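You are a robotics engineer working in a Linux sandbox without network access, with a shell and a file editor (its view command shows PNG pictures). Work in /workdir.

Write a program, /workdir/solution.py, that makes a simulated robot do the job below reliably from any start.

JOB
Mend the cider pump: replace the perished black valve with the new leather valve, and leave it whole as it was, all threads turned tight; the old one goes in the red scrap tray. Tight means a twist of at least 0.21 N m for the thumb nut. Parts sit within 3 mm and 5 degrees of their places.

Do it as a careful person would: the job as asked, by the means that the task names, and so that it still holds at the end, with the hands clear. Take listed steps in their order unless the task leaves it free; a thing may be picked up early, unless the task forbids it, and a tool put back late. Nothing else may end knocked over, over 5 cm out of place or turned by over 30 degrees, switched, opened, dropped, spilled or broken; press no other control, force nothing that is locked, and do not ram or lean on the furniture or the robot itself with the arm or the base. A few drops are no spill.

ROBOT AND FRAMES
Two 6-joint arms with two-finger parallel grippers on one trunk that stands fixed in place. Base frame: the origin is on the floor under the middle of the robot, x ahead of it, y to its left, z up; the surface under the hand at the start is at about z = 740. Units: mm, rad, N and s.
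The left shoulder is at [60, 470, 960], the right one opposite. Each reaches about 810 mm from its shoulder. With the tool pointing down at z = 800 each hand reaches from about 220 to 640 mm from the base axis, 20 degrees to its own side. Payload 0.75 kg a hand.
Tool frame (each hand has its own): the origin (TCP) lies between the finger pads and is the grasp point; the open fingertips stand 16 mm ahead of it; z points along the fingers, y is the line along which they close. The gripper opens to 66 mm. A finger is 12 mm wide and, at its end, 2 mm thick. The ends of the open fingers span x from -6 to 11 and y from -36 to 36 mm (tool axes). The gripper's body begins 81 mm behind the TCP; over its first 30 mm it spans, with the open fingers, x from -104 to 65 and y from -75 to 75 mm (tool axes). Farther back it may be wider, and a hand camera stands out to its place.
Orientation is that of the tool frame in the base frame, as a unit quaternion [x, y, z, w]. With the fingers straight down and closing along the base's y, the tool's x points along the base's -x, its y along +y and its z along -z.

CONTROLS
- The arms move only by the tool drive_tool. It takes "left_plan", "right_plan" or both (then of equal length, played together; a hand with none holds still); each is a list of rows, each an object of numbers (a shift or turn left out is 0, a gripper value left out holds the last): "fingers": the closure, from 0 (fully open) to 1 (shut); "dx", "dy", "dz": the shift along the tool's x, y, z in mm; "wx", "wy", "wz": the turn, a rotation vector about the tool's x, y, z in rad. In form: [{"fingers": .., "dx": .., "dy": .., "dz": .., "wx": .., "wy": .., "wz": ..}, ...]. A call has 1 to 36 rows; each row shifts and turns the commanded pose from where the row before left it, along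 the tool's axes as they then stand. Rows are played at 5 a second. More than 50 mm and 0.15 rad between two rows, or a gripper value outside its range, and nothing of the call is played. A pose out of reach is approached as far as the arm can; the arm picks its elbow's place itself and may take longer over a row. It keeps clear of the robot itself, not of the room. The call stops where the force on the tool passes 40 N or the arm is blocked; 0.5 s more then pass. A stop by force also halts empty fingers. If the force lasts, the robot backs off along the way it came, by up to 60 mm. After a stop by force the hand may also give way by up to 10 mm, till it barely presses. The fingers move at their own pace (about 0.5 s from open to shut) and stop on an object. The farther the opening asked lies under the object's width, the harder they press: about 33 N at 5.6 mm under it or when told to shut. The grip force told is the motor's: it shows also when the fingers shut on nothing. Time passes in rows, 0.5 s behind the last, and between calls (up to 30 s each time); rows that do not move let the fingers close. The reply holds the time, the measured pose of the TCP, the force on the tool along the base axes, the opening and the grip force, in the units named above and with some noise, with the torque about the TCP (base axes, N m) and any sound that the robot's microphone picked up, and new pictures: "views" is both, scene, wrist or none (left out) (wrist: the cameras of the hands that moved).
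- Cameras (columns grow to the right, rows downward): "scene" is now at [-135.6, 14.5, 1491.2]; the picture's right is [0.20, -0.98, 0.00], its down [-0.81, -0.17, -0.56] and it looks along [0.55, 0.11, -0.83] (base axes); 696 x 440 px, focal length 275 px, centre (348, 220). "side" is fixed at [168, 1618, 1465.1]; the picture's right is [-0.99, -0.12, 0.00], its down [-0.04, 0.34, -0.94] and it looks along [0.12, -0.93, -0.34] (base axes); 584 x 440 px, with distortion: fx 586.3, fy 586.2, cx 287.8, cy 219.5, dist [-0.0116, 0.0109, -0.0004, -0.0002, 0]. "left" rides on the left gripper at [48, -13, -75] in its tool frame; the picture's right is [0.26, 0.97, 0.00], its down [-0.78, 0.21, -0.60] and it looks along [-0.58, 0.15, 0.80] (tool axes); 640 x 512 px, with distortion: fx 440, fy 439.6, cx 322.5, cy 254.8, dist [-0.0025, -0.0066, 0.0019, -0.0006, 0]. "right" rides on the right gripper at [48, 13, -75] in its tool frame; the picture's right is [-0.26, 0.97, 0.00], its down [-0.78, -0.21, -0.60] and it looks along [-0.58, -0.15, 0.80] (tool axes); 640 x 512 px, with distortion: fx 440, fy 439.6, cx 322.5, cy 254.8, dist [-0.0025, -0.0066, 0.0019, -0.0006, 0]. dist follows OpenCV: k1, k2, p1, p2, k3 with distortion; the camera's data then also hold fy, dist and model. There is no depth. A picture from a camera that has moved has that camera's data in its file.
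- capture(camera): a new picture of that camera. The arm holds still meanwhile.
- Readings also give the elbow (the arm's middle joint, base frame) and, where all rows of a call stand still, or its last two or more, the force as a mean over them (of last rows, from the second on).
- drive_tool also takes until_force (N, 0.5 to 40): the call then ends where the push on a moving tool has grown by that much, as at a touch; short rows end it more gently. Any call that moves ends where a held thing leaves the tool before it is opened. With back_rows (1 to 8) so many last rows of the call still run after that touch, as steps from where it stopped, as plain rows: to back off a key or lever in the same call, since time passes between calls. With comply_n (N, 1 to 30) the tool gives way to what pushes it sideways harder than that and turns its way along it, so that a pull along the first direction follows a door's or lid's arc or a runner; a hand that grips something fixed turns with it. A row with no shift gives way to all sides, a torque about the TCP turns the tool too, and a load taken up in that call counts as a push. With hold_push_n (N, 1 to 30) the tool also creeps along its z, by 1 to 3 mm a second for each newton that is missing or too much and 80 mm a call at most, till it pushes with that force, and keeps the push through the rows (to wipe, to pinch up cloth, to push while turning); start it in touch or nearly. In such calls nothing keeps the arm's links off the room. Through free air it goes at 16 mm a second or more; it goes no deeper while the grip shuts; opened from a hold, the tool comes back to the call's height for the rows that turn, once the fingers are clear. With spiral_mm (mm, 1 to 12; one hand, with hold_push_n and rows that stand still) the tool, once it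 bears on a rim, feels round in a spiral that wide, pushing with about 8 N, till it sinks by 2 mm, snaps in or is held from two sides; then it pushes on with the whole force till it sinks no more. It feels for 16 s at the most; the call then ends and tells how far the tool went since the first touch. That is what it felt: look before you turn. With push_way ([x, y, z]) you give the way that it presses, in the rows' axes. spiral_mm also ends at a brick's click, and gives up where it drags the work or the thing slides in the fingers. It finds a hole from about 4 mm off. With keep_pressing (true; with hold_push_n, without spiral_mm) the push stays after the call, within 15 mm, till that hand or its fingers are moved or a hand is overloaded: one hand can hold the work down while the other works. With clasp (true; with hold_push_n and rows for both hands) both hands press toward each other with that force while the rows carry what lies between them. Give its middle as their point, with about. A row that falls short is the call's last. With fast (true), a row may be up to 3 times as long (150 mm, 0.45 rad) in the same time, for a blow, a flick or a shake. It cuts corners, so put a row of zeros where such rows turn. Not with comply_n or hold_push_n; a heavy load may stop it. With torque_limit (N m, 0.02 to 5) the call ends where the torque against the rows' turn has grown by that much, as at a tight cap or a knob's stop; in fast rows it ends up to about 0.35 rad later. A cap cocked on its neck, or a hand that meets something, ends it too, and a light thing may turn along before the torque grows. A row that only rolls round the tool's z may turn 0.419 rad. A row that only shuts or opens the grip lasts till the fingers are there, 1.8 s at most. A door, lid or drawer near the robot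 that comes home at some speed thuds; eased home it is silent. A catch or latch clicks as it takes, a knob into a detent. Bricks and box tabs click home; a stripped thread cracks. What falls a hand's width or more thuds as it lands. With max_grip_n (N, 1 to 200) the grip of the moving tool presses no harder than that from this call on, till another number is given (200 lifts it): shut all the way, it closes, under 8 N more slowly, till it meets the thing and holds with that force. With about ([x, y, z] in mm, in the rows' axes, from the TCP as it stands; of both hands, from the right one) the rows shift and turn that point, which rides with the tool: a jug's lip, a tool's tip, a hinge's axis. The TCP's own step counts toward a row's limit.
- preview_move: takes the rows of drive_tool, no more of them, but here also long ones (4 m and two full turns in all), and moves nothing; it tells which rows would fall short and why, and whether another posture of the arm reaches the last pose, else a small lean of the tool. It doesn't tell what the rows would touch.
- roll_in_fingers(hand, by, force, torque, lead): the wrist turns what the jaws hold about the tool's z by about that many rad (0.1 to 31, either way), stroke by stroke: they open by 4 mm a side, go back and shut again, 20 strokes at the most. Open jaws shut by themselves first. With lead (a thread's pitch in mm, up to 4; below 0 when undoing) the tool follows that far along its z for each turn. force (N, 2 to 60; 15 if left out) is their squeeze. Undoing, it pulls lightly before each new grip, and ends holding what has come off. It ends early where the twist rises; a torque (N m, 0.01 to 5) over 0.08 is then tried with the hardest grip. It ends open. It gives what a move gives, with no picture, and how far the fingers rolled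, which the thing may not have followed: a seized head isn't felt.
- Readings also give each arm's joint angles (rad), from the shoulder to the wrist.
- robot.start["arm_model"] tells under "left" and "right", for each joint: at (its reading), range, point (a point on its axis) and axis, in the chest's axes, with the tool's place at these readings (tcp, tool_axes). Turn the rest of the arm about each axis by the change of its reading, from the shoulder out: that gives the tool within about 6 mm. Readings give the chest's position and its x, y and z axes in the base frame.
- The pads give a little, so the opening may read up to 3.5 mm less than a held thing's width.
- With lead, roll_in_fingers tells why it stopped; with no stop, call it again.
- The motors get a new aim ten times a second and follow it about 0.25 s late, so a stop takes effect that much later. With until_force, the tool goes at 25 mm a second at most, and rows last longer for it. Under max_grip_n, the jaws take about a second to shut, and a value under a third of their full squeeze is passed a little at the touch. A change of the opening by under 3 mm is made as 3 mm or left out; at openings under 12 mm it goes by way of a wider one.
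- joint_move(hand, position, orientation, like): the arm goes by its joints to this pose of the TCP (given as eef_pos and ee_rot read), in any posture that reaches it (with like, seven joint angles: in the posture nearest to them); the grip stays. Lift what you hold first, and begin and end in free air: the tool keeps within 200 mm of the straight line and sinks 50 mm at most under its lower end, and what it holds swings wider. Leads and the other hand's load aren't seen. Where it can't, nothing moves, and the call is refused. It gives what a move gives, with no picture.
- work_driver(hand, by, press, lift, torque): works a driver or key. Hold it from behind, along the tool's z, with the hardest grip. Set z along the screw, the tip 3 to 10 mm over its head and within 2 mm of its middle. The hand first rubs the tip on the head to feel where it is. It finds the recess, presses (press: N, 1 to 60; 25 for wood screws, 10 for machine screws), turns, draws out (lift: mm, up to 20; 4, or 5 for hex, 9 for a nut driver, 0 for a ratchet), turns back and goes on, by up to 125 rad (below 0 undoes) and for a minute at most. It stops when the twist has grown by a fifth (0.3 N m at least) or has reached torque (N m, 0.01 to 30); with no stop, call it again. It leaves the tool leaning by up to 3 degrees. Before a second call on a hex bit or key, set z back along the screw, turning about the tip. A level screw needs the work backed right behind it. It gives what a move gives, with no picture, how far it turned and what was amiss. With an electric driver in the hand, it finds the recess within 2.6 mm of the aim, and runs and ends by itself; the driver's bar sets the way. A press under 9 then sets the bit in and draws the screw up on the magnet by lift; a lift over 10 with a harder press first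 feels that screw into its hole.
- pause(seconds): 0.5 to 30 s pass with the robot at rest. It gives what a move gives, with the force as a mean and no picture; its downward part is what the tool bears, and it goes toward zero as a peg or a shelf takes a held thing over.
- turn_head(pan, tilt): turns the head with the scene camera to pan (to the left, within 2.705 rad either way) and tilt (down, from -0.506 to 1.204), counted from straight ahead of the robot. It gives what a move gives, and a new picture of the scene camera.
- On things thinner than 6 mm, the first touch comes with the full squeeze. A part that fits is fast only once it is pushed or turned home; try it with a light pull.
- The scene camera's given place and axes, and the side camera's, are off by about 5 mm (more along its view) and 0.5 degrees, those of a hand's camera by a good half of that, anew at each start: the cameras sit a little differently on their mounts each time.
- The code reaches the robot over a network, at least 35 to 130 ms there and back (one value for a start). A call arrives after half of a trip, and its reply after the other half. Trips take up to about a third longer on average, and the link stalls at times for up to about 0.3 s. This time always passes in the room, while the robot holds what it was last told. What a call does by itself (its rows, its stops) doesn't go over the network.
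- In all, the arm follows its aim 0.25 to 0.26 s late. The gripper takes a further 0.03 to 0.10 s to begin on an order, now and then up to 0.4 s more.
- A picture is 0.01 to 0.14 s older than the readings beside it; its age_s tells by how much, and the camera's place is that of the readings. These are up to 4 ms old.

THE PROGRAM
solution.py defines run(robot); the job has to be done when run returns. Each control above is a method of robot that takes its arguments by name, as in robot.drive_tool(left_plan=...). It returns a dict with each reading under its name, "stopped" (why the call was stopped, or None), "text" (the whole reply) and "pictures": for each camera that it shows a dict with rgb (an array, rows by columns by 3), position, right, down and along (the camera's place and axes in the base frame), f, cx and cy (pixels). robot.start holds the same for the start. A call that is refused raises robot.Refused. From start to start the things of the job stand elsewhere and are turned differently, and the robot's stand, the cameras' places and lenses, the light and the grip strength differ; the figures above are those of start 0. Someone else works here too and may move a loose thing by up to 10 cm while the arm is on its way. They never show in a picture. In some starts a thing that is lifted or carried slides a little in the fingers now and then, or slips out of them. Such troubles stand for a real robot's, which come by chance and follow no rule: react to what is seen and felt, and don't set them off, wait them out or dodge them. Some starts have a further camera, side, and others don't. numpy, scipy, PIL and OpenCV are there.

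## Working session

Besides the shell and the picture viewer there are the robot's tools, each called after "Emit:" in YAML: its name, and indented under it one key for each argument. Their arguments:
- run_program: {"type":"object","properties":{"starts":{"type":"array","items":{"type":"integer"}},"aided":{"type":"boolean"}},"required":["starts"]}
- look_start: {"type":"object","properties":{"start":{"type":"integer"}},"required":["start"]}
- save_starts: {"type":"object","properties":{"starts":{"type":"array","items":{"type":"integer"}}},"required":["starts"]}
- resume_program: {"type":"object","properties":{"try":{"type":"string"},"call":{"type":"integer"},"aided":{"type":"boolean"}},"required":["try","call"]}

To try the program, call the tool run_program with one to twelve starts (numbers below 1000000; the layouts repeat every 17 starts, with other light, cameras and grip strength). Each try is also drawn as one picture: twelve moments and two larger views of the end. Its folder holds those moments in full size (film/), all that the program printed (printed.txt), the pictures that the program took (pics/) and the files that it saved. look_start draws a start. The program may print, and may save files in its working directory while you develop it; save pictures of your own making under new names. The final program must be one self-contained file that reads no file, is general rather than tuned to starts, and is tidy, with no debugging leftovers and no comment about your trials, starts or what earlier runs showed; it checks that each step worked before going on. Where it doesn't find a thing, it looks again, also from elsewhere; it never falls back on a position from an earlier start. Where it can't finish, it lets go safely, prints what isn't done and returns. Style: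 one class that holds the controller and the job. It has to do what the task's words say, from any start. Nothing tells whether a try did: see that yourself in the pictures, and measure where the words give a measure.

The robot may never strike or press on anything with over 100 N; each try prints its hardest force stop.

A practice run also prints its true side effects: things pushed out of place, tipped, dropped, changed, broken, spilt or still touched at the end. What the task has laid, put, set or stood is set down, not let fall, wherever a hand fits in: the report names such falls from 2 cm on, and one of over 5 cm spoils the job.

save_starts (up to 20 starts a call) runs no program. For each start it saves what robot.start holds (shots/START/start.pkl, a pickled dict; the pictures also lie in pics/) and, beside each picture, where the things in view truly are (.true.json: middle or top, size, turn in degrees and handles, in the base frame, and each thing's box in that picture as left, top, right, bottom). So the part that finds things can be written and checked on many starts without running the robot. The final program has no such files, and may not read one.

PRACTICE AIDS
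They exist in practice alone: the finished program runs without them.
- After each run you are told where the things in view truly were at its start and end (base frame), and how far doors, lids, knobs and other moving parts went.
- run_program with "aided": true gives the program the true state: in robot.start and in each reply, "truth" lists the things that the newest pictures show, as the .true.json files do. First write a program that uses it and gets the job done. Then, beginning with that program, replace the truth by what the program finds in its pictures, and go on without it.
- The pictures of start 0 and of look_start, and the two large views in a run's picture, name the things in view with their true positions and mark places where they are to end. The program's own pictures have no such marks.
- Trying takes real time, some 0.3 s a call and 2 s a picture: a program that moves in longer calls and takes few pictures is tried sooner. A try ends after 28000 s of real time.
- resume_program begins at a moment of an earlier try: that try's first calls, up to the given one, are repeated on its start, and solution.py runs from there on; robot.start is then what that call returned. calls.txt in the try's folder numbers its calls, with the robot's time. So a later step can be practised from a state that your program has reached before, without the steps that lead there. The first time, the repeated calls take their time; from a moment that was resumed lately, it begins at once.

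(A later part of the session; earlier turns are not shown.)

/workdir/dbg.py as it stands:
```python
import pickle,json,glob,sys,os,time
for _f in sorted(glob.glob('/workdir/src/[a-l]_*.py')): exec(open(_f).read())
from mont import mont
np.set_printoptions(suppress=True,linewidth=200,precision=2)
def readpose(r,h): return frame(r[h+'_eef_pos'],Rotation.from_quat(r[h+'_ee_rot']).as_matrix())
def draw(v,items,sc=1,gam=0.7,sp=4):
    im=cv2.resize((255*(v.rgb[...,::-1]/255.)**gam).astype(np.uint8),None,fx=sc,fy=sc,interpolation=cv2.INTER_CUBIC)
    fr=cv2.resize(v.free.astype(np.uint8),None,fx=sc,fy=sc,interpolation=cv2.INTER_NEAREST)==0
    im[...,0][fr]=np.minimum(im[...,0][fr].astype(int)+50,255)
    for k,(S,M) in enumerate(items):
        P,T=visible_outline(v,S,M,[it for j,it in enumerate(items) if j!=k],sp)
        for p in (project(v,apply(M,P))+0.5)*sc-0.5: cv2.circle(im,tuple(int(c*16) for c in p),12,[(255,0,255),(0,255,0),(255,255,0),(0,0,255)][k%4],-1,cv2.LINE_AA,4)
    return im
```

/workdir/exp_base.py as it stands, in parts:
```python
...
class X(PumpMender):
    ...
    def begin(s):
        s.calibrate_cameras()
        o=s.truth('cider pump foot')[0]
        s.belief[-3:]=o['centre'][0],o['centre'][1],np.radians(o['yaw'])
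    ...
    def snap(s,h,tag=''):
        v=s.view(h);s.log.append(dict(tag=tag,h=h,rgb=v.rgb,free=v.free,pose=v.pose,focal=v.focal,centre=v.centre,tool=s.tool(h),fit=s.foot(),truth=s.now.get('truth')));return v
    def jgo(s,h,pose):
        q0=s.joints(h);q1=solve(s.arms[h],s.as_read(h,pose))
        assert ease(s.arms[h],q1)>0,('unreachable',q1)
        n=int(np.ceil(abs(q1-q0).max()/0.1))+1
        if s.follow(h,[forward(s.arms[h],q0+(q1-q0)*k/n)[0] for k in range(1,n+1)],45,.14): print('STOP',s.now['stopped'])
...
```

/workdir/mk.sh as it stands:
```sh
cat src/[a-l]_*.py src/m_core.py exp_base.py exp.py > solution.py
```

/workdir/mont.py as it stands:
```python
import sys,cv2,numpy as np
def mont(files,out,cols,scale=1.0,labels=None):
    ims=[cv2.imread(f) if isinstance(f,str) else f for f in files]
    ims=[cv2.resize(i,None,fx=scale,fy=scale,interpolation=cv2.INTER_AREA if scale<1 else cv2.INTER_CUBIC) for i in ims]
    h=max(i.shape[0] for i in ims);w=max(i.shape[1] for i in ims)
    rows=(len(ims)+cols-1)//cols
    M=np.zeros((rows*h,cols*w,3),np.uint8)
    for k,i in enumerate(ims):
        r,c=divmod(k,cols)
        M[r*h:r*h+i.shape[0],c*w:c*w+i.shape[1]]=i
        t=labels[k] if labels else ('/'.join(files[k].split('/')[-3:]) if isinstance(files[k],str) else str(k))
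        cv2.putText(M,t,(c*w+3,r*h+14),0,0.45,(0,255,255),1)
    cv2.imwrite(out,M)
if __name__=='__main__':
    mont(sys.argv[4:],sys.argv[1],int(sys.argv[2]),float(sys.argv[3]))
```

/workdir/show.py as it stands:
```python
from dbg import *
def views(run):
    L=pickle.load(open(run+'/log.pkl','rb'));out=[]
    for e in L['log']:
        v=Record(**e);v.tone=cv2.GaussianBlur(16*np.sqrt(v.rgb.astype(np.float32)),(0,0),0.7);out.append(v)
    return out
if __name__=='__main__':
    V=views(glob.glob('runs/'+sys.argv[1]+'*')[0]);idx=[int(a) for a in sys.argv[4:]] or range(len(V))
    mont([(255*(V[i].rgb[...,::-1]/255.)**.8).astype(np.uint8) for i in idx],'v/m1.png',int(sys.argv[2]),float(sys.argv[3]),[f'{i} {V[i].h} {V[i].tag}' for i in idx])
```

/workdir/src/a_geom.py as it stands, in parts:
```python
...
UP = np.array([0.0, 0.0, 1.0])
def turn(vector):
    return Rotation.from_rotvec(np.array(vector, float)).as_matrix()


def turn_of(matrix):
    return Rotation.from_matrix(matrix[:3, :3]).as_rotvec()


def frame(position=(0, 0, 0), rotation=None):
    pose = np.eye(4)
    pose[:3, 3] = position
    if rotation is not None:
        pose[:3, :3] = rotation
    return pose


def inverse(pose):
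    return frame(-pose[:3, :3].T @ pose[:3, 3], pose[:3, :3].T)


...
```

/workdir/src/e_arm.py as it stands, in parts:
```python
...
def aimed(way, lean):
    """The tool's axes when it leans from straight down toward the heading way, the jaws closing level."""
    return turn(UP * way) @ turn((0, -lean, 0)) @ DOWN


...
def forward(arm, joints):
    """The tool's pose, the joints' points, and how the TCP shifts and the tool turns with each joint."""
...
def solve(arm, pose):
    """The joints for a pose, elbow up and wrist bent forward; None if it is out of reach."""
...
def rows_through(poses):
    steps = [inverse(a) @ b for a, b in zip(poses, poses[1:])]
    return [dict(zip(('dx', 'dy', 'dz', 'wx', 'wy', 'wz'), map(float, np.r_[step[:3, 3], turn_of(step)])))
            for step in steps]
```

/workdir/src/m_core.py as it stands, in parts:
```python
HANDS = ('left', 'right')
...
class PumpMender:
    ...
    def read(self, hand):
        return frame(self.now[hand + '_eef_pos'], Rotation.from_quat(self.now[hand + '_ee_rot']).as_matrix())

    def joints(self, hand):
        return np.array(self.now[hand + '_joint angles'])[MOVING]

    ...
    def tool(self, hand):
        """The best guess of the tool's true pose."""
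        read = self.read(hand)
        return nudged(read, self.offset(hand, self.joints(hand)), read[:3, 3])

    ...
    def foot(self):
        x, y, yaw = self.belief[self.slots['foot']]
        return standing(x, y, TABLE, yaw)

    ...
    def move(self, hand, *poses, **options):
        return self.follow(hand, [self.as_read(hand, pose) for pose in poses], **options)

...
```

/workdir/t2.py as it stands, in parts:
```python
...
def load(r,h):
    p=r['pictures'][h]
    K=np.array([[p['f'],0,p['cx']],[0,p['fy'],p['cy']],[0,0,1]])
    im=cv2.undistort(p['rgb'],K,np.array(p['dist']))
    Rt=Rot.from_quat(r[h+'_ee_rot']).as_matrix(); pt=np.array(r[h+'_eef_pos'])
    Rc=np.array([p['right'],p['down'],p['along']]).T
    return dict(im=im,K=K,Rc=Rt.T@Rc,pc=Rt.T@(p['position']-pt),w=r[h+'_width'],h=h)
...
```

Emit:
run_program:
  starts: [9]
  aided: true

```text
start 9: the program ran to its end; ended at 5 s after 5 calls; force stops 0; side effects: none; picture: runs/023_start9/film.png
truly, at the start (base frame, mm): cider pump foot middle [377.0, 117.0, 822.0], turned -83.0 degrees; new leather valve middle [450.0, 490.0, 753.0], turned -90.0 degrees; copper barrel middle [377.0, 117.0, 836.0], turned -83.0 degrees; pump plunger middle [377.0, 117.0, 875.0], turned -83.0 degrees; pump head middle [359.0, 115.0, 899.0], turned -83.0 degrees; thumb nut middle [371.0, 174.0, 905.0], turned -83.0 degrees; thumb nut middle [384.0, 59.0, 905.0], turned -83.0 degrees; plunger grip middle [377.0, 117.0, 946.0], turned -83.0 degrees; red scrap tray top [514.0, -104.0, 744.0], turned -76.0 degrees; white spares dish middle [450.0, 490.0, 746.0], turned -90.0 degrees; pump leaflet middle [694.0, 260.0, 873.0], turned -79.0 degrees; red scrap tray middle [514.0, -104.0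, 752.0], turned -76.0 degrees
truly, at the end (base frame, mm): cider pump foot middle [377.0, 117.0, 822.0], turned -83.0 degrees; new leather valve middle [450.0, 490.0, 753.0], turned -90.0 degrees; copper barrel middle [377.0, 117.0, 836.0], turned -83.0 degrees; pump plunger middle [377.0, 117.0, 875.0], turned -83.0 degrees; pump head middle [359.0, 115.0, 899.0], turned -83.0 degrees; thumb nut middle [371.0, 174.0, 905.0], turned -83.0 degrees; thumb nut middle [384.0, 59.0, 905.0], turned -83.0 degrees; plunger grip middle [377.0, 117.0, 946.0], turned -83.0 degrees; red scrap tray top [514.0, -104.0, 744.0], turned -76.0 degrees; red scrap tray middle [514.0, -104.0, 752.0], turned -76.0 degrees; white spares dish middle [450.0, 490.0, 746.0], turned -90.0 degrees; pump leaflet middle [694.0, 260.0, 873.0], turned -79.0 degrees
280 275 0.87 left hand would fall short: row 4, 5, 6, 7, 8, 9, 10, 11 (row 4: the arm would meet the robot's body; short by 6.0 mm and 0.0 rad; no clear posture reaches the last pose from here; it does with the tool turned by [-0.279, 0.244, 0.367] rad about the base axes)
['stopped', 'text', 'left hand would fall short', 'truth', 'pictures']
330 275 0.87 left hand would fall short: row 6, 7, 8, 9, 10, 11 (row 6: the arm would meet the robot's body; short by 7.0 mm and 0.0 rad; no clear posture reaches the last pose from here; it does with the tool turned by [-0.14, 0.122, 0.192] rad about the base axes)
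['stopped', 'text', 'left hand would fall short', 'truth', 'pictures']
380 275 0.87 every row is in reach
['stopped', 'text', 'every row is in reach', 'truth', 'pictures']
430 275 0.87 every row is in reach
['stopped', 'text', 'every row is in reach', 'truth', 'pictures']
```

```bash
cd /workdir; cat > exp.py <<'EOF'
RESUME=None
import re
def job(x):
    x.begin();h='left'
    def pv(poses):
        P=[x.read(h)]+poses
        return x.robot.preview_move(**{h+'_plan':rows_through(P)})
    def low(X_,Y_,w,l):
        R=aimed(w,l);Z=[1000]+list(range(900,735,-5))
        t=pv([frame((X_,Y_,z),R) for z in Z])['text']
        m=re.search(r'\(row (\d+): (.*?); short by ([\d.]+)',t)
        return '  -  ' if not m else '%d%s'%(Z[int(m[1])-1]+float(m[3]),'b' if 'body' in m[2] else '?')
    x.jgo(h,frame((300,150,1050),aimed(.3,np.pi/2)))
    for Y_,w,l in ((100,0.3,1.57),(100,.3,1.3),(250,.87,1.57),(250,1.2,1.57),(380,1.2,1.57)):
        print(Y_,w,l,[(X_,low(X_,Y_,w,l)) for X_ in range(260,441,20)])
    x.jgo(h,frame((300,150,1050),aimed(0,0)))
    for Y_,w,l in ((100,0,0),(300,0,0)):
        print(Y_,w,l,[(X_,low(X_,Y_,w,l)) for X_ in range(160,301,20)])
EOF
sh mk.sh
```

```text
(no output)
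```

Emit:
run_program:
  starts: [9]
  aided: true

```text
start 9: the program ran to its end; ended at 17 s after 68 calls; force stops 0; side effects: none; picture: runs/024_start9/film.png
truly, at the start (base frame, mm): cider pump foot middle [377.0, 117.0, 822.0], turned -83.0 degrees; new leather valve middle [450.0, 490.0, 753.0], turned -90.0 degrees; copper barrel middle [377.0, 117.0, 836.0], turned -83.0 degrees; pump plunger middle [377.0, 117.0, 875.0], turned -83.0 degrees; pump head middle [359.0, 115.0, 899.0], turned -83.0 degrees; thumb nut middle [371.0, 174.0, 905.0], turned -83.0 degrees; thumb nut middle [384.0, 59.0, 905.0], turned -83.0 degrees; plunger grip middle [377.0, 117.0, 946.0], turned -83.0 degrees; red scrap tray top [514.0, -104.0, 744.0], turned -76.0 degrees; white spares dish middle [450.0, 490.0, 746.0], turned -90.0 degrees; pump leaflet middle [694.0, 260.0, 873.0], turned -79.0 degrees; red scrap tray middle [514.0, -104.0, 752.0], turned -76.0 degrees
truly, at the end (base frame, mm): cider pump foot middle [377.0, 117.0, 822.0], turned -83.0 degrees; new leather valve middle [450.0, 490.0, 753.0], turned -90.0 degrees; copper barrel middle [377.0, 117.0, 836.0], turned -83.0 degrees; pump plunger middle [377.0, 117.0, 875.0], turned -83.0 degrees; pump head middle [359.0, 115.0, 899.0], turned -83.0 degrees; thumb nut middle [371.0, 174.0, 905.0], turned -83.0 degrees; thumb nut middle [384.0, 59.0, 905.0], turned -83.0 degrees; plunger grip middle [377.0, 117.0, 946.0], turned -83.0 degrees; red scrap tray top [514.0, -104.0, 744.0], turned -76.0 degrees; red scrap tray middle [514.0, -104.0, 752.0], turned -76.0 degrees
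100 0.3 1.57 [(260, '889b'), (280, '876b'), (300, '876b'), (320, '876b'), (340, '871b'), (360, '864b'), (380, '858b'), (400, '815b'), (420, '751?'), (440, '756?')]
100 0.3 1.3 [(260, '876b'), (280, '836b'), (300, '836b'), (320, '834b'), (340, '825b'), (360, '812b'), (380, '800b'), (400, '759b'), (420, '  -  '), (440, '  -  ')]
250 0.87 1.57 [(260, '874b'), (280, '874b'), (300, '866b'), (320, '856b'), (340, '804b'), (360, '771b'), (380, '  -  '), (400, '  -  '), (420, '  -  '), (440, '744?')]
250 1.2 1.57 [(260, '1004?'), (280, '840b'), (300, '801b'), (320, '  -  '), (340, '747?'), (360, '754?'), (380, '760?'), (400, '767?'), (420, '777?'), (440, '789?')]
380 1.2 1.57 [(260, '860b'), (280, '838b'), (300, '  -  '), (320, '  -  '), (340, '  -  '), (360, '  -  '), (380, '  -  '), (400, '  -  '), (420, '  -  '), (440, '  -  ')]
100 0 0 [(160, '839b'), (180, '839b'), (200, '776b'), (220, '751b'), (240, '  -  '), (260, '  -  '), (280, '  -  '), (300, '  -  ')]
300 0 0 [(160, '848b'), (180, '848b'), (200, '784b'), (220, '759b'), (240, '  -  '), (260, '  -  '), (280, '  -  '), (300, '  -  ')]
```

```bash
cd /workdir
python3 -c "
from show import *
A=views('runs/021_start9');B=views('runs/022_start9')
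def crop(v,x,y,w,h,s): return cv2.resize((255*(v.rgb[y:y+h,x:x+w,::-1]/255.)**.6).astype(np.uint8),None,fx=s,fy=s,interpolation=cv2.INTER_CUBIC)
mont([crop(A[10],200,300,280,200,3),crop(B[6],190,90,280,200,3),crop(B[4],240,90,280,200,3),crop(B[5],200,100,280,200,3),crop(B[4],310,10,280,200,3),crop(B[6],360,60,280,200,3)],'v/m1.png',2,1)
"
```

```text
(no output)
```

View /workdir/v/m1.png

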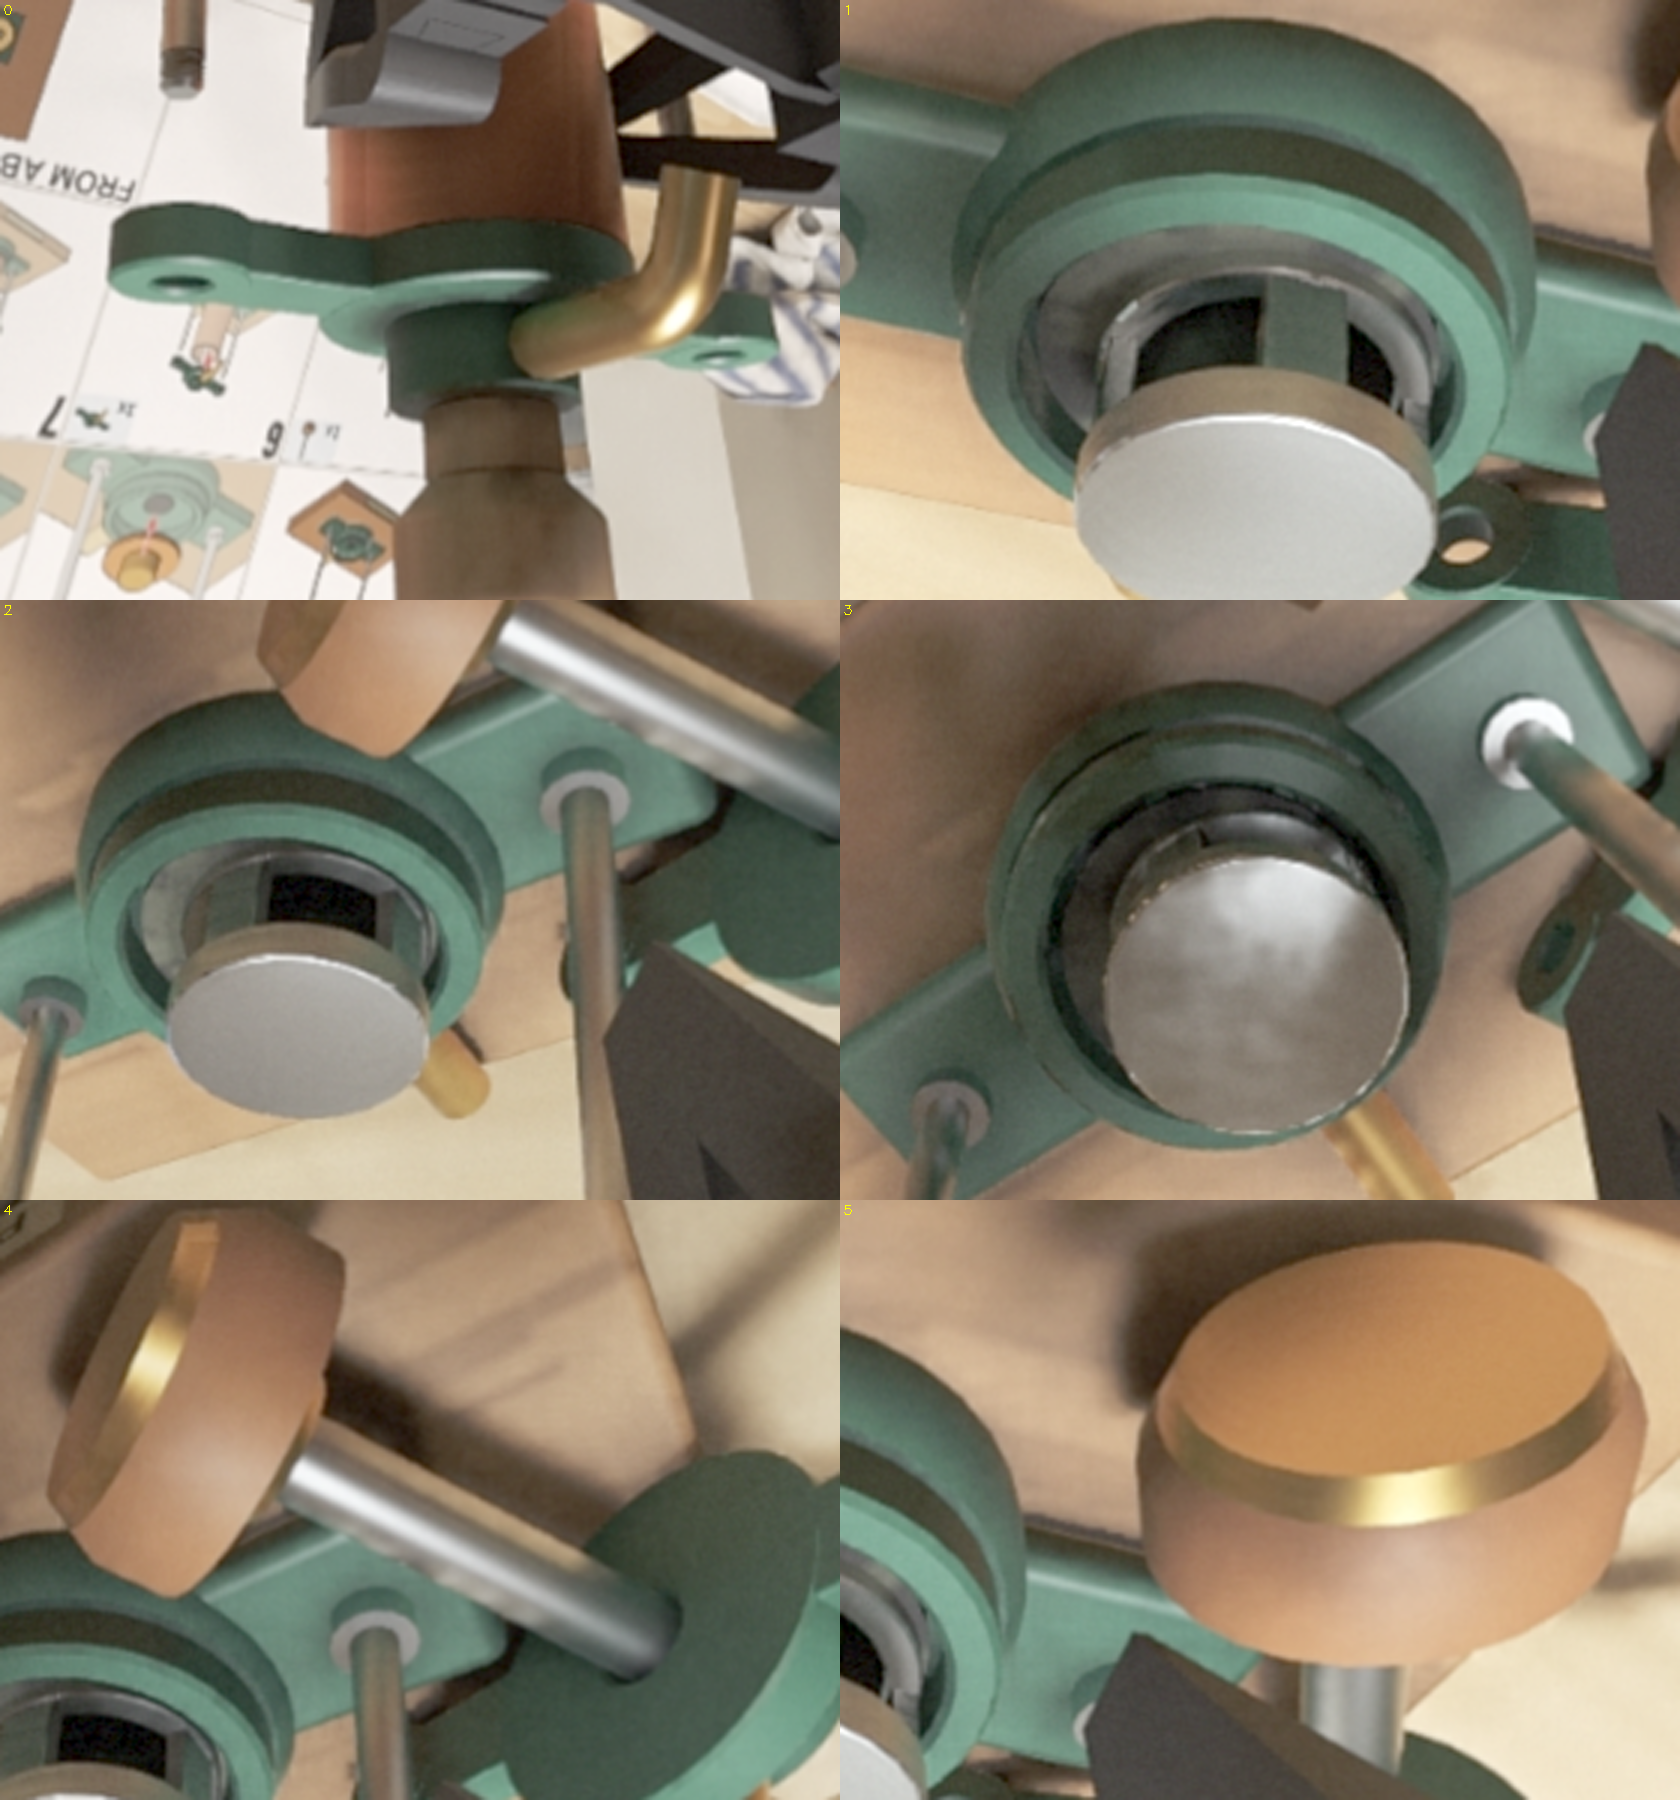

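```bash
cd /workdir; cat > exp.py <<'EOF'
RESUME=('021_start9',9)
def job(x):
    h='left';o='right';x.now=x.robot.pause(seconds=.5)
    x.move(o,frame([0,-70,30])@x.tool(o))
    T0=x.tool(h);F=x.foot();yaw=x.belief[-1]
    def at(dx,dy,dz,a=0): return frame(T0[:3,3]+F[:3,:3]@[dx,dy,dz],turn(UP*a)@T0[:3,:3])
    def err():
        T=x.tool(h);return np.r_[F[:3,:3].T@(T[:3,3]-T0[:3,3]),np.degrees(F[:3,:3].T@turn_of(T@inverse(T0)))].round(1)
    def look(tag):
        x.snap(o,tag);t={q['name']:q for q in x.log[-1]['truth'] if 'centre' in q}
        print(tag,err(),[(n[-4:],t[n]['centre'],t[n]['yaw'],t[n]['tilt']) for n in ('copper barrel','pump head') if n in t],x.now[h+'_contact_force'])
    for z in (6,12,18,24): x.move(h,at(0,0,z),step=3.);print(err())
    for off in ((0,0,0),(1.5,0,0),(0,-2,0),(-2.5,0,0),(0,3,0),(0,0,.035),(4,0,0)):
        for z in (27,25,22,20): x.move(h,at(off[0],off[1],z,off[2]),step=3.)
        print('OFF',off,err())
        x.move(h,at(off[0],off[1],16,off[2]),step=2.);print('   ',err())
        x.move(h,at(off[0],off[1],9,off[2]),step=2.);look('low')
        for z in (16,24): x.move(h,at(off[0],off[1],z,off[2]),step=3.)
EOF
sh mk.sh
```

```text
(no output)
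```

Emit:
resume_program:
  try: "021_start9"
  call: 386
  aided: true

```text
start 9: the program ran to its end; ended at 671 s after 69 calls; force stops 0; side effects: cp barrel is still touched; picture: runs/025_start9/film.png
truly, at the start (base frame, mm): cider pump foot middle [377.0, 117.0, 822.0], turned -83.0 degrees; new leather valve middle [450.0, 490.0, 753.0], turned -90.0 degrees; copper barrel middle [377.0, 117.0, 836.0], turned -83.0 degrees; pump plunger middle [377.0, 117.0, 875.0], turned -83.0 degrees; pump head middle [359.0, 115.0, 899.0], turned -83.0 degrees; thumb nut middle [371.0, 174.0, 905.0], turned -83.0 degrees; thumb nut middle [384.0, 59.0, 905.0], turned -83.0 degrees; plunger grip middle [377.0, 117.0, 946.0], turned -83.0 degrees; red scrap tray top [514.0, -104.0, 744.0], turned -76.0 degrees; white spares dish middle [450.0, 490.0, 746.0], turned -90.0 degrees; pump leaflet middle [694.0, 260.0, 873.0], turned -79.0 degrees; red scrap tray middle [514.0, -104.0, 752.0], turned -76.0 degrees
truly, at the end (base frame, mm): cider pump foot middle [406.0, 123.0, 822.0], turned -70.0 degrees; new leather valve middle [450.0, 490.0, 753.0], turned -90.0 degrees; valve guard middle [409.0, 125.0, 800.0], turned -69.0 degrees; copper barrel middle [407.0, 119.0, 864.0], turned -70.0 degrees; pump plunger middle [399.0, 118.0, 889.0], turned -67.0 degrees; pump head middle [376.0, 109.0, 925.0], turned -62.0 degrees; thumb nut middle [330.0, 335.0, 749.0], turned -169.0 degrees; thumb nut middle [300.0, 398.0, 749.0], turned -108.0 degrees; plunger grip middle [386.0, 118.0, 958.0], turned -67.0 degrees; perished black valve middle [407.0, 124.0, 791.0], turned -70.0 degrees; red scrap tray top [514.0, -104.0, 744.0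], turned -76.0 degrees; red scrap tray middle [514.0, -104.0, 752.0], turned -76.0 degrees; pump leaflet middle [694.0, 260.0, 873.0], turned -79.0 degrees; white spares dish middle [450.0, 490.0, 746.0], turned -90.0 degrees
[-0.6 -0.4  0.   0.   0.   0. ]
[-1.7 -1.2  3.1 -0.5 -0.  -0.4]
[-3.3 -0.  15.4 -0.6  2.1  0.3]
[-3.9  2.3 22.4  0.   0.9  0.9]
OFF (0, 0, 0) [ 1.4 -0.9 27.8  0.6 -0.4  0. ]
    [ 2.6  0.7 26.9  1.3  0.2 -0.1]
low [ 6.5  1.  24.4  1.8  0.7 -0.1] [('rrel', [409.0, 119.0, 862.0], -71.0, 3), ('head', [393.0, 107.0, 924.0], -70.0, 3)] [-0.7, 4.9, 18.2]
OFF (1.5, 0, 0) [ 3.5 -2.3 23.1  0.4  1.5 -0.3]
    [ 4.7 -1.4 20.1  0.5  0.2 -0.4]
low [ 5.6 -0.7 15.2  0.4  0.1 -0.5] [('rrel', [405.0, 119.0, 860.0], -69.0, 8), ('head', [388.0, 102.0, 921.0], -69.0, 7)] [-3.2, 1.4, 24.8]
OFF (0, -2, 0) [ 1.1  0.1 26.7  0.4 -1.   0.2]
    [ 1.1 -1.7 21.4  0.1 -1.  -0. ]
low [ 0.8 -3.  12.   0.2 -0.4 -0.3] [('rrel', [403.0, 122.0, 853.0], -70.0, 13), ('head', [363.0, 108.0, 908.0], -63.0, 16)] [-4.0, 5.1, -3.2]
OFF (-2.5, 0, 0) [-1.2 -0.  24.3  0.4 -0.5 -0.1]
    [-0.5 -2.4 16.4  0.3 -0.2 -0.3]
low [ 0.3 -2.7 11.6  0.1  0.1 -0.3] [('rrel', [403.0, 122.0, 853.0], -70.0, 13), ('head', [363.0, 108.0, 907.0], -63.0, 16)] [-4.7, 5.3, -2.6]
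OFF (0, 3, 0) [ 0.9  3.4 22.2  0.1 -0.4  0.1]
    [-0.   3.5 16.7  0.1 -0.4  0.1]
low [ 1.2  3.8 11.9  0.  -0.1  0.2] [('rrel', [409.0, 123.0, 852.0], -69.0, 7), ('head', [374.0, 110.0, 911.0], -62.0, 10)] [-6.3, 4.1, -2.8]
OFF (0, 0, 0.035) [ 0.5 -0.7 22.5  0.1 -0.6  2. ]
    [ 0.7  0.6 17.4  0.3 -0.2  2.1]
low [ 1.9  0.7 12.1  0.3 -0.2  2.1] [('rrel', [406.0, 121.0, 853.0], -67.0, 7), ('head', [372.0, 107.0, 911.0], -60.0, 9)] [-2.4, 6.7, -3.0]
OFF (4, 0, 0) [ 5.3  0.2 24.5  0.5 -0.3 -0.2]
    [ 7.  -0.  24.2  0.9  0.7 -0.1]
low [ 7.2  4.1 22.3  1.4  0.3  0.1] [('rrel', [410.0, 118.0, 863.0], -70.0, 2), ('head', [381.0, 105.0, 925.0], -62.0, 5)] [-1.0, 5.5, 15.4]
```

```bash
cd /workdir
for r in 014_start3 016_start9 017_start9; do echo == $r; sed -n '/^RESUME/,$p' runs/$r/solution.py | head -40; head -c 2500 runs/$r/printed.txt; done
```

```text
== 014_start3
RESUME=None
def job(x):
    x.begin()
    x.jgo('right',frame((330,-300,1050),DOWN))
    x.jgo('left',frame((330,130,1060),aimed(0,0)));x.jaws('left',36)
    x.jgo('right',frame((330,-130,1060),aimed(1.57-.19,.6)))
    x.settle('right',frame((330,-100,1090),aimed(1.57-.19,.94)),2,2)
    for a in (0,-1.57,-3.14,1.57):
        x.jgo('left',frame((330,110,1060),aimed(a,0)));x.settle('left',frame((330,110,1060),aimed(a,0)),1,2)
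        x.snap('right','%.2f'%a);x.log[-1]['other']=x.tool('left');x.log[-1]['w']=x.width('left')
== 016_start9
RESUME=None
def job(x):
    global PLAY
    x.begin();R=[];rg=np.random.default_rng(1);P0=PLAY.copy()
    for h,p,way,lean in (('right',(420,-150,1050),1.2,.4),('left',(380,200,1000),-1.3,0.),('left',(400,250,950),.1,.8)):
        x.jgo(h,frame(p,aimed(way,lean)));arm=x.arms[h]
        for sc in (1e-3,1.):
            PLAY=P0*sc;E=[]
            for k in range(6):
                g=frame(p+rg.normal(size=3)*12,aimed(way+rg.normal()*.15,lean));e=[]
                for it in range(3):
                    q0=solve(arm,x.read(h));s0=x.slack[h].copy();x.move(h,g);e.append(x.tool(h)[:3,3]-g[:3,3])
                    R.append((h,sc,it,q0,solve(arm,g),solve(arm,x.read(h)),s0,x.slack[h].copy()))
                E.append(e)
            E=np.array(E);print(h,lean,sc,'xy',np.sqrt((E[...,:2]**2).sum(-1).mean(0)),'z',np.sqrt((E[...,2]**2).mean(0)))
    x.keep['R']=R
right 0.4 0.001 xy [2.82 1.71 1.02] z [4.34 1.52 2.47]
right 0.4 1.0 xy [2.88 1.74 1.29] z [2.8  1.73 0.98]
left 0.0 0.001 xy [3.01 0.72 1.3 ] z [6.52 2.89 1.17]
left 0.0 1.0 xy [1.83 0.63 0.91] z [3.23 1.2  1.53]
left 0.8 0.001 xy [2.95 0.79 1.38] z [5.02 0.75 1.57]
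left 0.8 1.0 xy [1.07 1.29 0.99] z [2.36 2.79 0.71]
== 017_start9
RESUME=None
def job(x):
    global PLAY
    x.begin();R=[];rg=np.random.default_rng(1);P0=PLAY.copy()
    for h,p,way,lean in (('right',(420,-150,1050),1.2,.4),('left',(380,200,1000),-1.3,0.)):
        x.jgo(h,frame(p,aimed(way,lean)));arm=x.arms[h]
        for k in range(3):
            g=frame(p+rg.normal(size=3)*12,aimed(way+rg.normal()*.15,lean));x.move(h,g);e=[x.tool(h)[:3,3]-g[:3,3]]
            for it in range(3): x.robot.pause(seconds=.5);x.drive(h,[{}]);e.append(x.tool(h)[:3,3]-g[:3,3])
            for it in range(8): x.drive(h,[{'dx':.3 if k==0 else 0,'dy':.3 if k==1 else 0,'dz':.3 if k==2 else 0},{},{}]);e.append(x.tool(h)[:3,3]-g[:3,3])
            print(h,k);print((np.array(e)@g[:3,:3]).T.round(1))
right 0
[[ 3.1  2.8  2.5  2.   1.8  1.5  1.4  1.4  1.4  1.1  1.1  1.2]
 [ 0.6 -0.2 -0.2 -0.3 -0.4 -0.3 -0.4 -0.4 -0.4 -0.4 -0.4 -0.3]
 [ 1.6  1.   0.9  0.8  0.7  0.6  0.6  0.6  0.6  0.7  0.7  0.8]]
right 1
[[ 2.9  2.4  2.2  2.   2.   1.8  1.9  1.9  1.9  1.9  1.7  1.7]
 [-0.  -0.1 -0.2 -0.3 -0.4 -0.5 -0.5 -0.5 -0.5 -0.4 -0.5 -0.5]
 [-1.3 -1.4 -1.2 -1.2 -1.3 -1.4 -1.3 -1.2 -1.1 -1.  -1.  -1. ]]
right 2
[[-0.5 -0.4 -0.5 -0.4 -0.5 -0.4 -0.4 -0.5 -0.4 -0.4 -0.5 -0.5]
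 [ 0.   0.3  0.4  0.6  0.7  0.9  1.   1.   1.1  1.2  0.9  0.9]
 [ 1.2  0.9  0.9  0.6  0.4 -0.  -0.2 -0.3 -0.4 -0.6 -0.9 -1. ]]
left 0
[[-0.   0.2  0.3  0.5  0.5  0.5  0.6  1.1  1.2  1.2  1.3  1.8]
 [-1.2 -1.4 -1.5 -1.6 -1.6 -1.7 -1.8 -1.8 -1.9 -1.9 -1.9 -2.5]
 [ 4.3  4.3  4.1  4.   3.9  4.1  4.   4.6  4.5  4.5  4.4  4.6]]
left 1
[[ 3.4  3.2  3.   2.8  2.4  2.3  2.   2.2  2.2  1.7  2.1  2.1]
 [-0.1  0.2  0.3  0.6  0.8  0.9  0.8  1.4  1.7  2.1  2.7  2.8]
 [-0.9 -1.  -1.1 -1.2 -1.1 -1.2 -1.4 -1.5 -1.4 -1.1 -1.3 -1.4]]
left 2
[[-0.2 -0.3 -0.3 -0.4 -0.6 -0.7 -0.7 -0.7 -0.7 -0.7 -0.7 -0.7]
 [-0.2 -0.8 -0.7 -0.8 -0.7 -0.7 -0.7 -0.9 -0.9 -0.8 -0.8 -1. ]
 [ 3.5  2.2  2.   1.1  0.8  0.5  0.3  0.1 -0.1 -0.3 -0.4 -0.5]]
```

```bash
cd /workdir; cat > exp.py <<'EOF'
RESUME=('021_start9',9)
def job(x):
    h='left';o='right';x.now=x.robot.pause(seconds=.5)
    x.move(o,frame([0,-80,60])@x.tool(o));x.jgo(o,frame((380,-200,930),aimed(.9,0)))
    T=x.tool(h);x.move(h,frame(-T[:3,2]*60)@T);x.move(h,frame([0,0,50])@x.tool(h))
    C={k:x.read(k) for k in HANDS};Q0={k:solve(x.arms[k],C[k]) for k in HANDS};D=[]
    def go(dqs):
        plans={}
        for k in HANDS:
            P=[C[k]]+[forward(x.arms[k],Q0[k]+dq)[0] for dq in dqs];C[k]=P[-1];plans[k+'_plan']=rows_through(P)
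        x.now=x.robot.drive_tool(**plans)
        D.append(dict(t=x.now['time'],dq=np.array(dqs),q={k:solve(x.arms[k],x.read(k))-Q0[k] for k in HANDS},j={k:x.joints(k)-Q0[k] for k in HANDS},F={k:x.now[k+'_contact_force'] for k in HANDS},stop=x.now['stopped']))
    sgn=np.array([1,1,-1,1,1,1.]);a=0
    for end,st in ((.024,.004),(-.024,-.003),(.024,.003)):
        while abs(a-end)>1e-6: a+=st;go([sgn*a])
    for k in range(5): go([sgn*a]*4)
    rg=np.random.default_rng(0)
    for k in range(40):
        tgt=rg.uniform(-.02,.02,6);prev=D[-1]['dq'][-1];n=(1,3)[k%2]
        go([prev+(tgt-prev)*(i+1)/n for i in range(n)])
        if k%4>=2: go([tgt]*2)
    x.keep['D']=D;x.keep['Q0']=Q0
    print(Q0,[d['stop'] for d in D if d['stop']])
EOF
sh mk.sh
```

```text
(no output)
```

Emit:
resume_program:
  try: "021_start9"
  call: 393
  aided: true

```text
start 9: the program ran to its end; ended at 698 s after 108 calls; force stops 1, the hardest at 40 N; side effects: cp barrel is still touched; picture: runs/026_start9/film.png
truly, at the start (base frame, mm): cider pump foot middle [377.0, 117.0, 822.0], turned -83.0 degrees; new leather valve middle [450.0, 490.0, 753.0], turned -90.0 degrees; copper barrel middle [377.0, 117.0, 836.0], turned -83.0 degrees; pump plunger middle [377.0, 117.0, 875.0], turned -83.0 degrees; pump head middle [359.0, 115.0, 899.0], turned -83.0 degrees; thumb nut middle [371.0, 174.0, 905.0], turned -83.0 degrees; thumb nut middle [384.0, 59.0, 905.0], turned -83.0 degrees; plunger grip middle [377.0, 117.0, 946.0], turned -83.0 degrees; red scrap tray top [514.0, -104.0, 744.0], turned -76.0 degrees; white spares dish middle [450.0, 490.0, 746.0], turned -90.0 degrees; pump leaflet middle [694.0, 260.0, 873.0], turned -79.0 degrees; red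 scrap tray middle [514.0, -104.0, 752.0], turned -76.0 degrees
truly, at the end (base frame, mm): cider pump foot middle [406.0, 123.0, 822.0], turned -70.0 degrees; new leather valve middle [450.0, 490.0, 753.0], turned -90.0 degrees; valve guard middle [405.0, 128.0, 799.0], turned -70.0 degrees; copper barrel middle [352.0, 121.0, 871.0], turned -69.0 degrees; pump head middle [337.0, 106.0, 933.0], turned -68.0 degrees; thumb nut middle [330.0, 335.0, 749.0], turned -169.0 degrees; thumb nut middle [300.0, 398.0, 749.0], turned -108.0 degrees; plunger grip middle [354.0, 111.0, 964.0], turned -69.0 degrees; perished black valve middle [406.0, 124.0, 791.0], turned -71.0 degrees; red scrap tray top [514.0, -104.0, 744.0], turned -76.0 degrees; red scrap tray middle [514.0, -104.0, 752.0], turned -76.0 degrees; pump leaflet middle [694.0, 260.0, 873.0], turned -79.0 degrees; white spares dish middle [450.0, 490.0, 746.0], turned -90.0 degrees
{'left': array([ 1.35,  0.78,  1.68, -1.49,  1.66,  2.32]), 'right': array([ 0.69,  0.27,  1.67,  0.02,  1.19, -0.23])} []
```

```bash
cd /workdir; sed -n '394,402p' runs/026_start9/calls.txt; cat > t11.py <<'EOF'
from dbg import *
import matplotlib; matplotlib.use('Agg'); import matplotlib.pyplot as plt
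EOF
python3 -c "import matplotlib" ; python3 -c "
from dbg import *
D=pickle.load(open('runs/026_start9/log.pkl','rb'))['keep']['D']
for d in D[:45]: print('%.1f'%d['t'],'%6.1f'%(d['dq'][-1][0]*1e3),((d['q']['left']-d['dq'][-1])*1e3).round(1),((d['q']['right']-d['dq'][-1])*1e3).round(1),d['F']['left'])
"
```

```text
394 590.5 s pause
395 591.8 s drive_tool
396 593.2 s drive_tool
397 594.3 s drive_tool
398 595.5 s drive_tool
399 596.4 s drive_tool
400 597.2 s drive_tool
401 598.0 s drive_tool
402 598.8 s drive_tool
596.4    4.0 [-4.3 -0.3  1.7 -1.1 -5.7  7.2] [-1.8 -4.6  4.5 -4.  -4.  -1.8] [-0.3, 0.8, -7.3]
597.2    8.0 [-3.9  0.1  6.9  1.3 -5.8  3.4] [-0.4 -6.8  5.9 -3.5  2.  -1.9] [-0.7, 6.5, -6.8]
598.0   12.0 [-4.3 -0.1  6.8 -0.8 -8.6  0.6] [ 1.5 -9.   8.  -7.4 -1.9 -0. ] [-0.8, 6.7, -6.3]
598.8   16.0 [-4.  -1.9 10.9 -1.9 -9.6  2.2] [-0.9 -6.6  3.8 -7.8  1.   0.8] [-1.0, 5.2, -7.0]
599.7   20.0 [-5.3  1.2  3.3 -0.4 -4.8  4.6] [-3.9 -6.8  2.3  0.1  2.  -1.8] [-0.1, 5.9, -6.5]
600.5   24.0 [-5.7  0.5  7.6 -2.5 -7.7  2.9] [-2.3 -9.8  4.8 -3.9 -1.6 -4.7] [-0.3, 6.1, -5.9]
601.4   21.0 [-2.7  3.8  4.5  0.5 -4.8  6.1] [ 0.7 -6.3  1.1 -0.9  1.6 -1.6] [-1.7, 4.1, -9.1]
602.2   18.0 [ 0.2  7.7 -0.3  4.3 -0.6  6.9] [ 2.2 -3.6 -2.1  2.1  5.2 -0.1] [-0.3, 2.7, -8.2]
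603.0   15.0 [ 3.3 10.2 -2.   6.2  1.6  9.2] [ 3.3 -1.9 -2.6  2.5  5.6  1.8] [-1.2, 1.1, -8.6]
603.9   12.0 [ 0.4 12.8 -3.6  5.5  2.  11.5] [ 3.4  2.1 -5.7  0.3  4.9  3.7] [-0.2, -1.7, -8.5]
604.7    9.0 [ 3.2 16.3 -7.2  8.4  4.9 14.4] [ 4.5  5.  -7.5  3.3  6.9  4.7] [-1.6, -1.4, -10.3]
605.6    6.0 [ 1.5 19.4 -4.   2.1 -1.5  8.5] [ 4.2  8.8 -7.5  2.2  7.1  5.9] [0.2, -4.4, -12.6]
606.4    3.0 [ 2.5 21.7 -7.9  7.3 -1.4  7.9] [ 2.3 11.1 -9.9  5.1 10.2  4. ] [1.3, -5.0, -13.8]
607.2    0.0 [ 3.4 24.6 -6.9  8.3  0.6  9.1] [ 3.9 13.8 -8.1  3.   6.   1. ] [0.1, -4.5, -13.2]
608.1   -3.0 [ 2.7 26.6 -9.   7.9  1.7  8.9] [  2.2  17.  -10.    6.    7.7  -0.7] [0.5, -5.0, -13.3]
608.9   -6.0 [ 1.4 30.7 -4.5  7.6 -4.4  9.5] [ 3.2 17.6 -8.1  3.8  5.2  1.2] [0.6, -6.2, -16.4]
609.7   -9.0 [ 1.7 33.6 -8.4  5.7 -1.8  4.4] [  0.9  20.5 -11.3   6.8   8.6   1.6] [1.1, -4.2, -16.1]
610.5  -12.0 [ 3.  35.3 -8.4  6.4  0.9  9.3] [ 3.  16.3 -5.2  3.2  0.9  3.4] [0.5, -6.7, -15.5]
611.4  -15.0 [  3.6  38.  -11.5   9.8   0.2   5.6] [ 3.2 15.9 -4.6  6.3  3.7  4.5] [1.0, -7.6, -16.9]
612.2  -18.0 [  1.1  40.6 -11.9  12.2  -0.1   7.6] [ 2.9 18.5 -7.7  2.5  6.6 -0.4] [1.5, -7.9, -18.5]
613.1  -21.0 [  3.8  43.4 -12.4  14.8   2.9  10.1] [  3.4  22.  -11.5   5.5   9.9   0.1] [1.8, -7.2, -18.2]
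613.9  -24.0 [ 2.8 36.5 -1.7 11.4 -5.5  7.1] [  5.1  18.  -10.    2.    6.5   2.4] [1.9, -8.1, -17.9]
614.8  -21.0 [-0.6 32.9  2.7  5.4 -7.8  6.5] [ 2.2 14.5 -4.4 -1.   1.4 -1.4] [-0.1, -3.0, -15.4]
615.7  -18.0 [-3.4 28.7  5.8  3.4 -7.9  3. ] [-0.3 10.1  0.2 -4.4 -3.8 -3.7] [1.1, -1.1, -14.9]
616.7  -15.0 [-2.8 25.5  7.9  0.7 -9.7  1.7] [-0.1  7.6  1.6 -5.2  4.   2.8] [-0.1, 1.3, -13.7]
617.5  -12.0 [-2.6 23.1  6.7  4.8 -7.4  1.2] [-3.2  5.   3.7  2.8  1.3 -2.6] [0.5, 0.5, -12.8]
618.3   -9.0 [-4.  19.7  8.8  1.  -7.4  5.9] [-5.5  2.2  6.  -0.2 -1.2 -4.9] [-0.3, 2.4, -11.5]
619.1   -6.0 [-1.3 15.9 11.2 -2.3 -7.8  3.2] [-4.  -1.5  5.1 -1.1 -0.  -5.9] [0.3, 3.4, -10.0]
620.0   -3.0 [-1.6 12.2  6.4  3.5 -8.2  3.1] [-1.7 -4.6  6.8 -4.2 -1.7 -3.6] [0.5, 3.3, -9.1]
620.8    0.0 [-1.8 11.5  3.8  5.8 -6.6 -1.3] [ 0.9 -6.3  7.2 -7.3 -3.4 -1. ] [-0.3, 4.8, -10.0]
621.7    3.0 [-1.9  7.7  7.4 -0.2 -8.5  2.9] [-2.6 -5.7  5.3 -2.5 -0.6 -4.6] [-0.9, 3.4, -9.3]
622.5    6.0 [-2.6  6.1  3.8  3.2 -2.7  1.3] [-0.5 -7.2  5.6 -5.  -0.6 -3.5] [0.0, 5.8, -7.1]
623.5    9.0 [-3.1  3.2  3.3  2.5 -4.5  0.7] [-2.9 -7.2  5.6 -2.9 -0.8 -0.6] [-1.0, 7.0, -6.5]
624.3   12.0 [-3.5  0.4  5.4  0.7 -6.9 -1.5] [-1.6 -8.8  6.2 -5.9 -2.8  0.8] [-0.2, 3.5, -7.4]
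625.1   15.0 [-2.5  0.1  6.8 -0.2 -6.1  2.7] [-2.7 -8.   7.5 -4.7 -0.7 -1.8] [-0.2, 4.6, -5.7]
626.1   18.0 [-4.2 -0.6  6.   0.1 -6.7  1.3] [-1.4 -6.7  4.8 -5.1 -0.9 -1.4] [-0.8, 6.6, -7.0]
627.0   21.0 [-4.5  1.1  4.2 -1.6 -6.8 -1.5] [-4.5 -7.3  4.3 -5.   0.6 -5.4] [-0.7, 7.0, -5.7]
627.8   24.0 [-4.1 -1.1  8.  -3.8 -8.1 -1.2] [-2.8 -6.3  4.2 -6.4  2.3 -4.3] [-0.5, 6.6, -6.6]
629.2   24.0 [-4.2  0.1  6.  -3.  -7.  -3.3] [-2.6 -5.8  3.  -6.4  3.  -4.1] [-1.6, 5.7, -7.1]
630.7   24.0 [-4.1  0.3  5.6 -3.  -6.9 -3.5] [-3.3 -6.6  3.6 -4.9  0.8 -5.3] [0.4, 5.1, -7.2]
632.1   24.0 [-3.9  0.7  5.1 -2.8 -6.8 -3.6] [-3.6 -5.9  3.3 -4.9  0.5 -5.6] [-0.5, 4.5, -7.1]
633.6   24.0 [-3.6  1.3  4.2 -2.6 -6.5 -3.9] [-3.5 -5.6  2.5 -4.9  1.  -5.5] [-0.8, 4.6, -8.3]
635.0   24.0 [-3.3  1.6  4.2 -2.4 -6.4 -3.6] [-3.5 -5.3  1.6 -4.9  1.5 -5.5] [-0.2, 3.1, -7.3]
635.8    5.5 [ 2.7 34.1 -0.1  9.6 -0.3  7.6] [-2.1 19.2 -4.6  7.8  7.  -4.4] [1.2, -5.4, -16.1]
637.1    4.3 [ 2.6 15.3 -5.6  0.1  0.3  4.4] [ -1.3  -0.8 -11.6  -2.2   6.2   1.5] [0.5, -3.0, -11.8]Traceback (most recent call last):
  File "<string>", line 1, in <module>
    import matplotlib
ModuleNotFoundError: No module named 'matplotlib'
```

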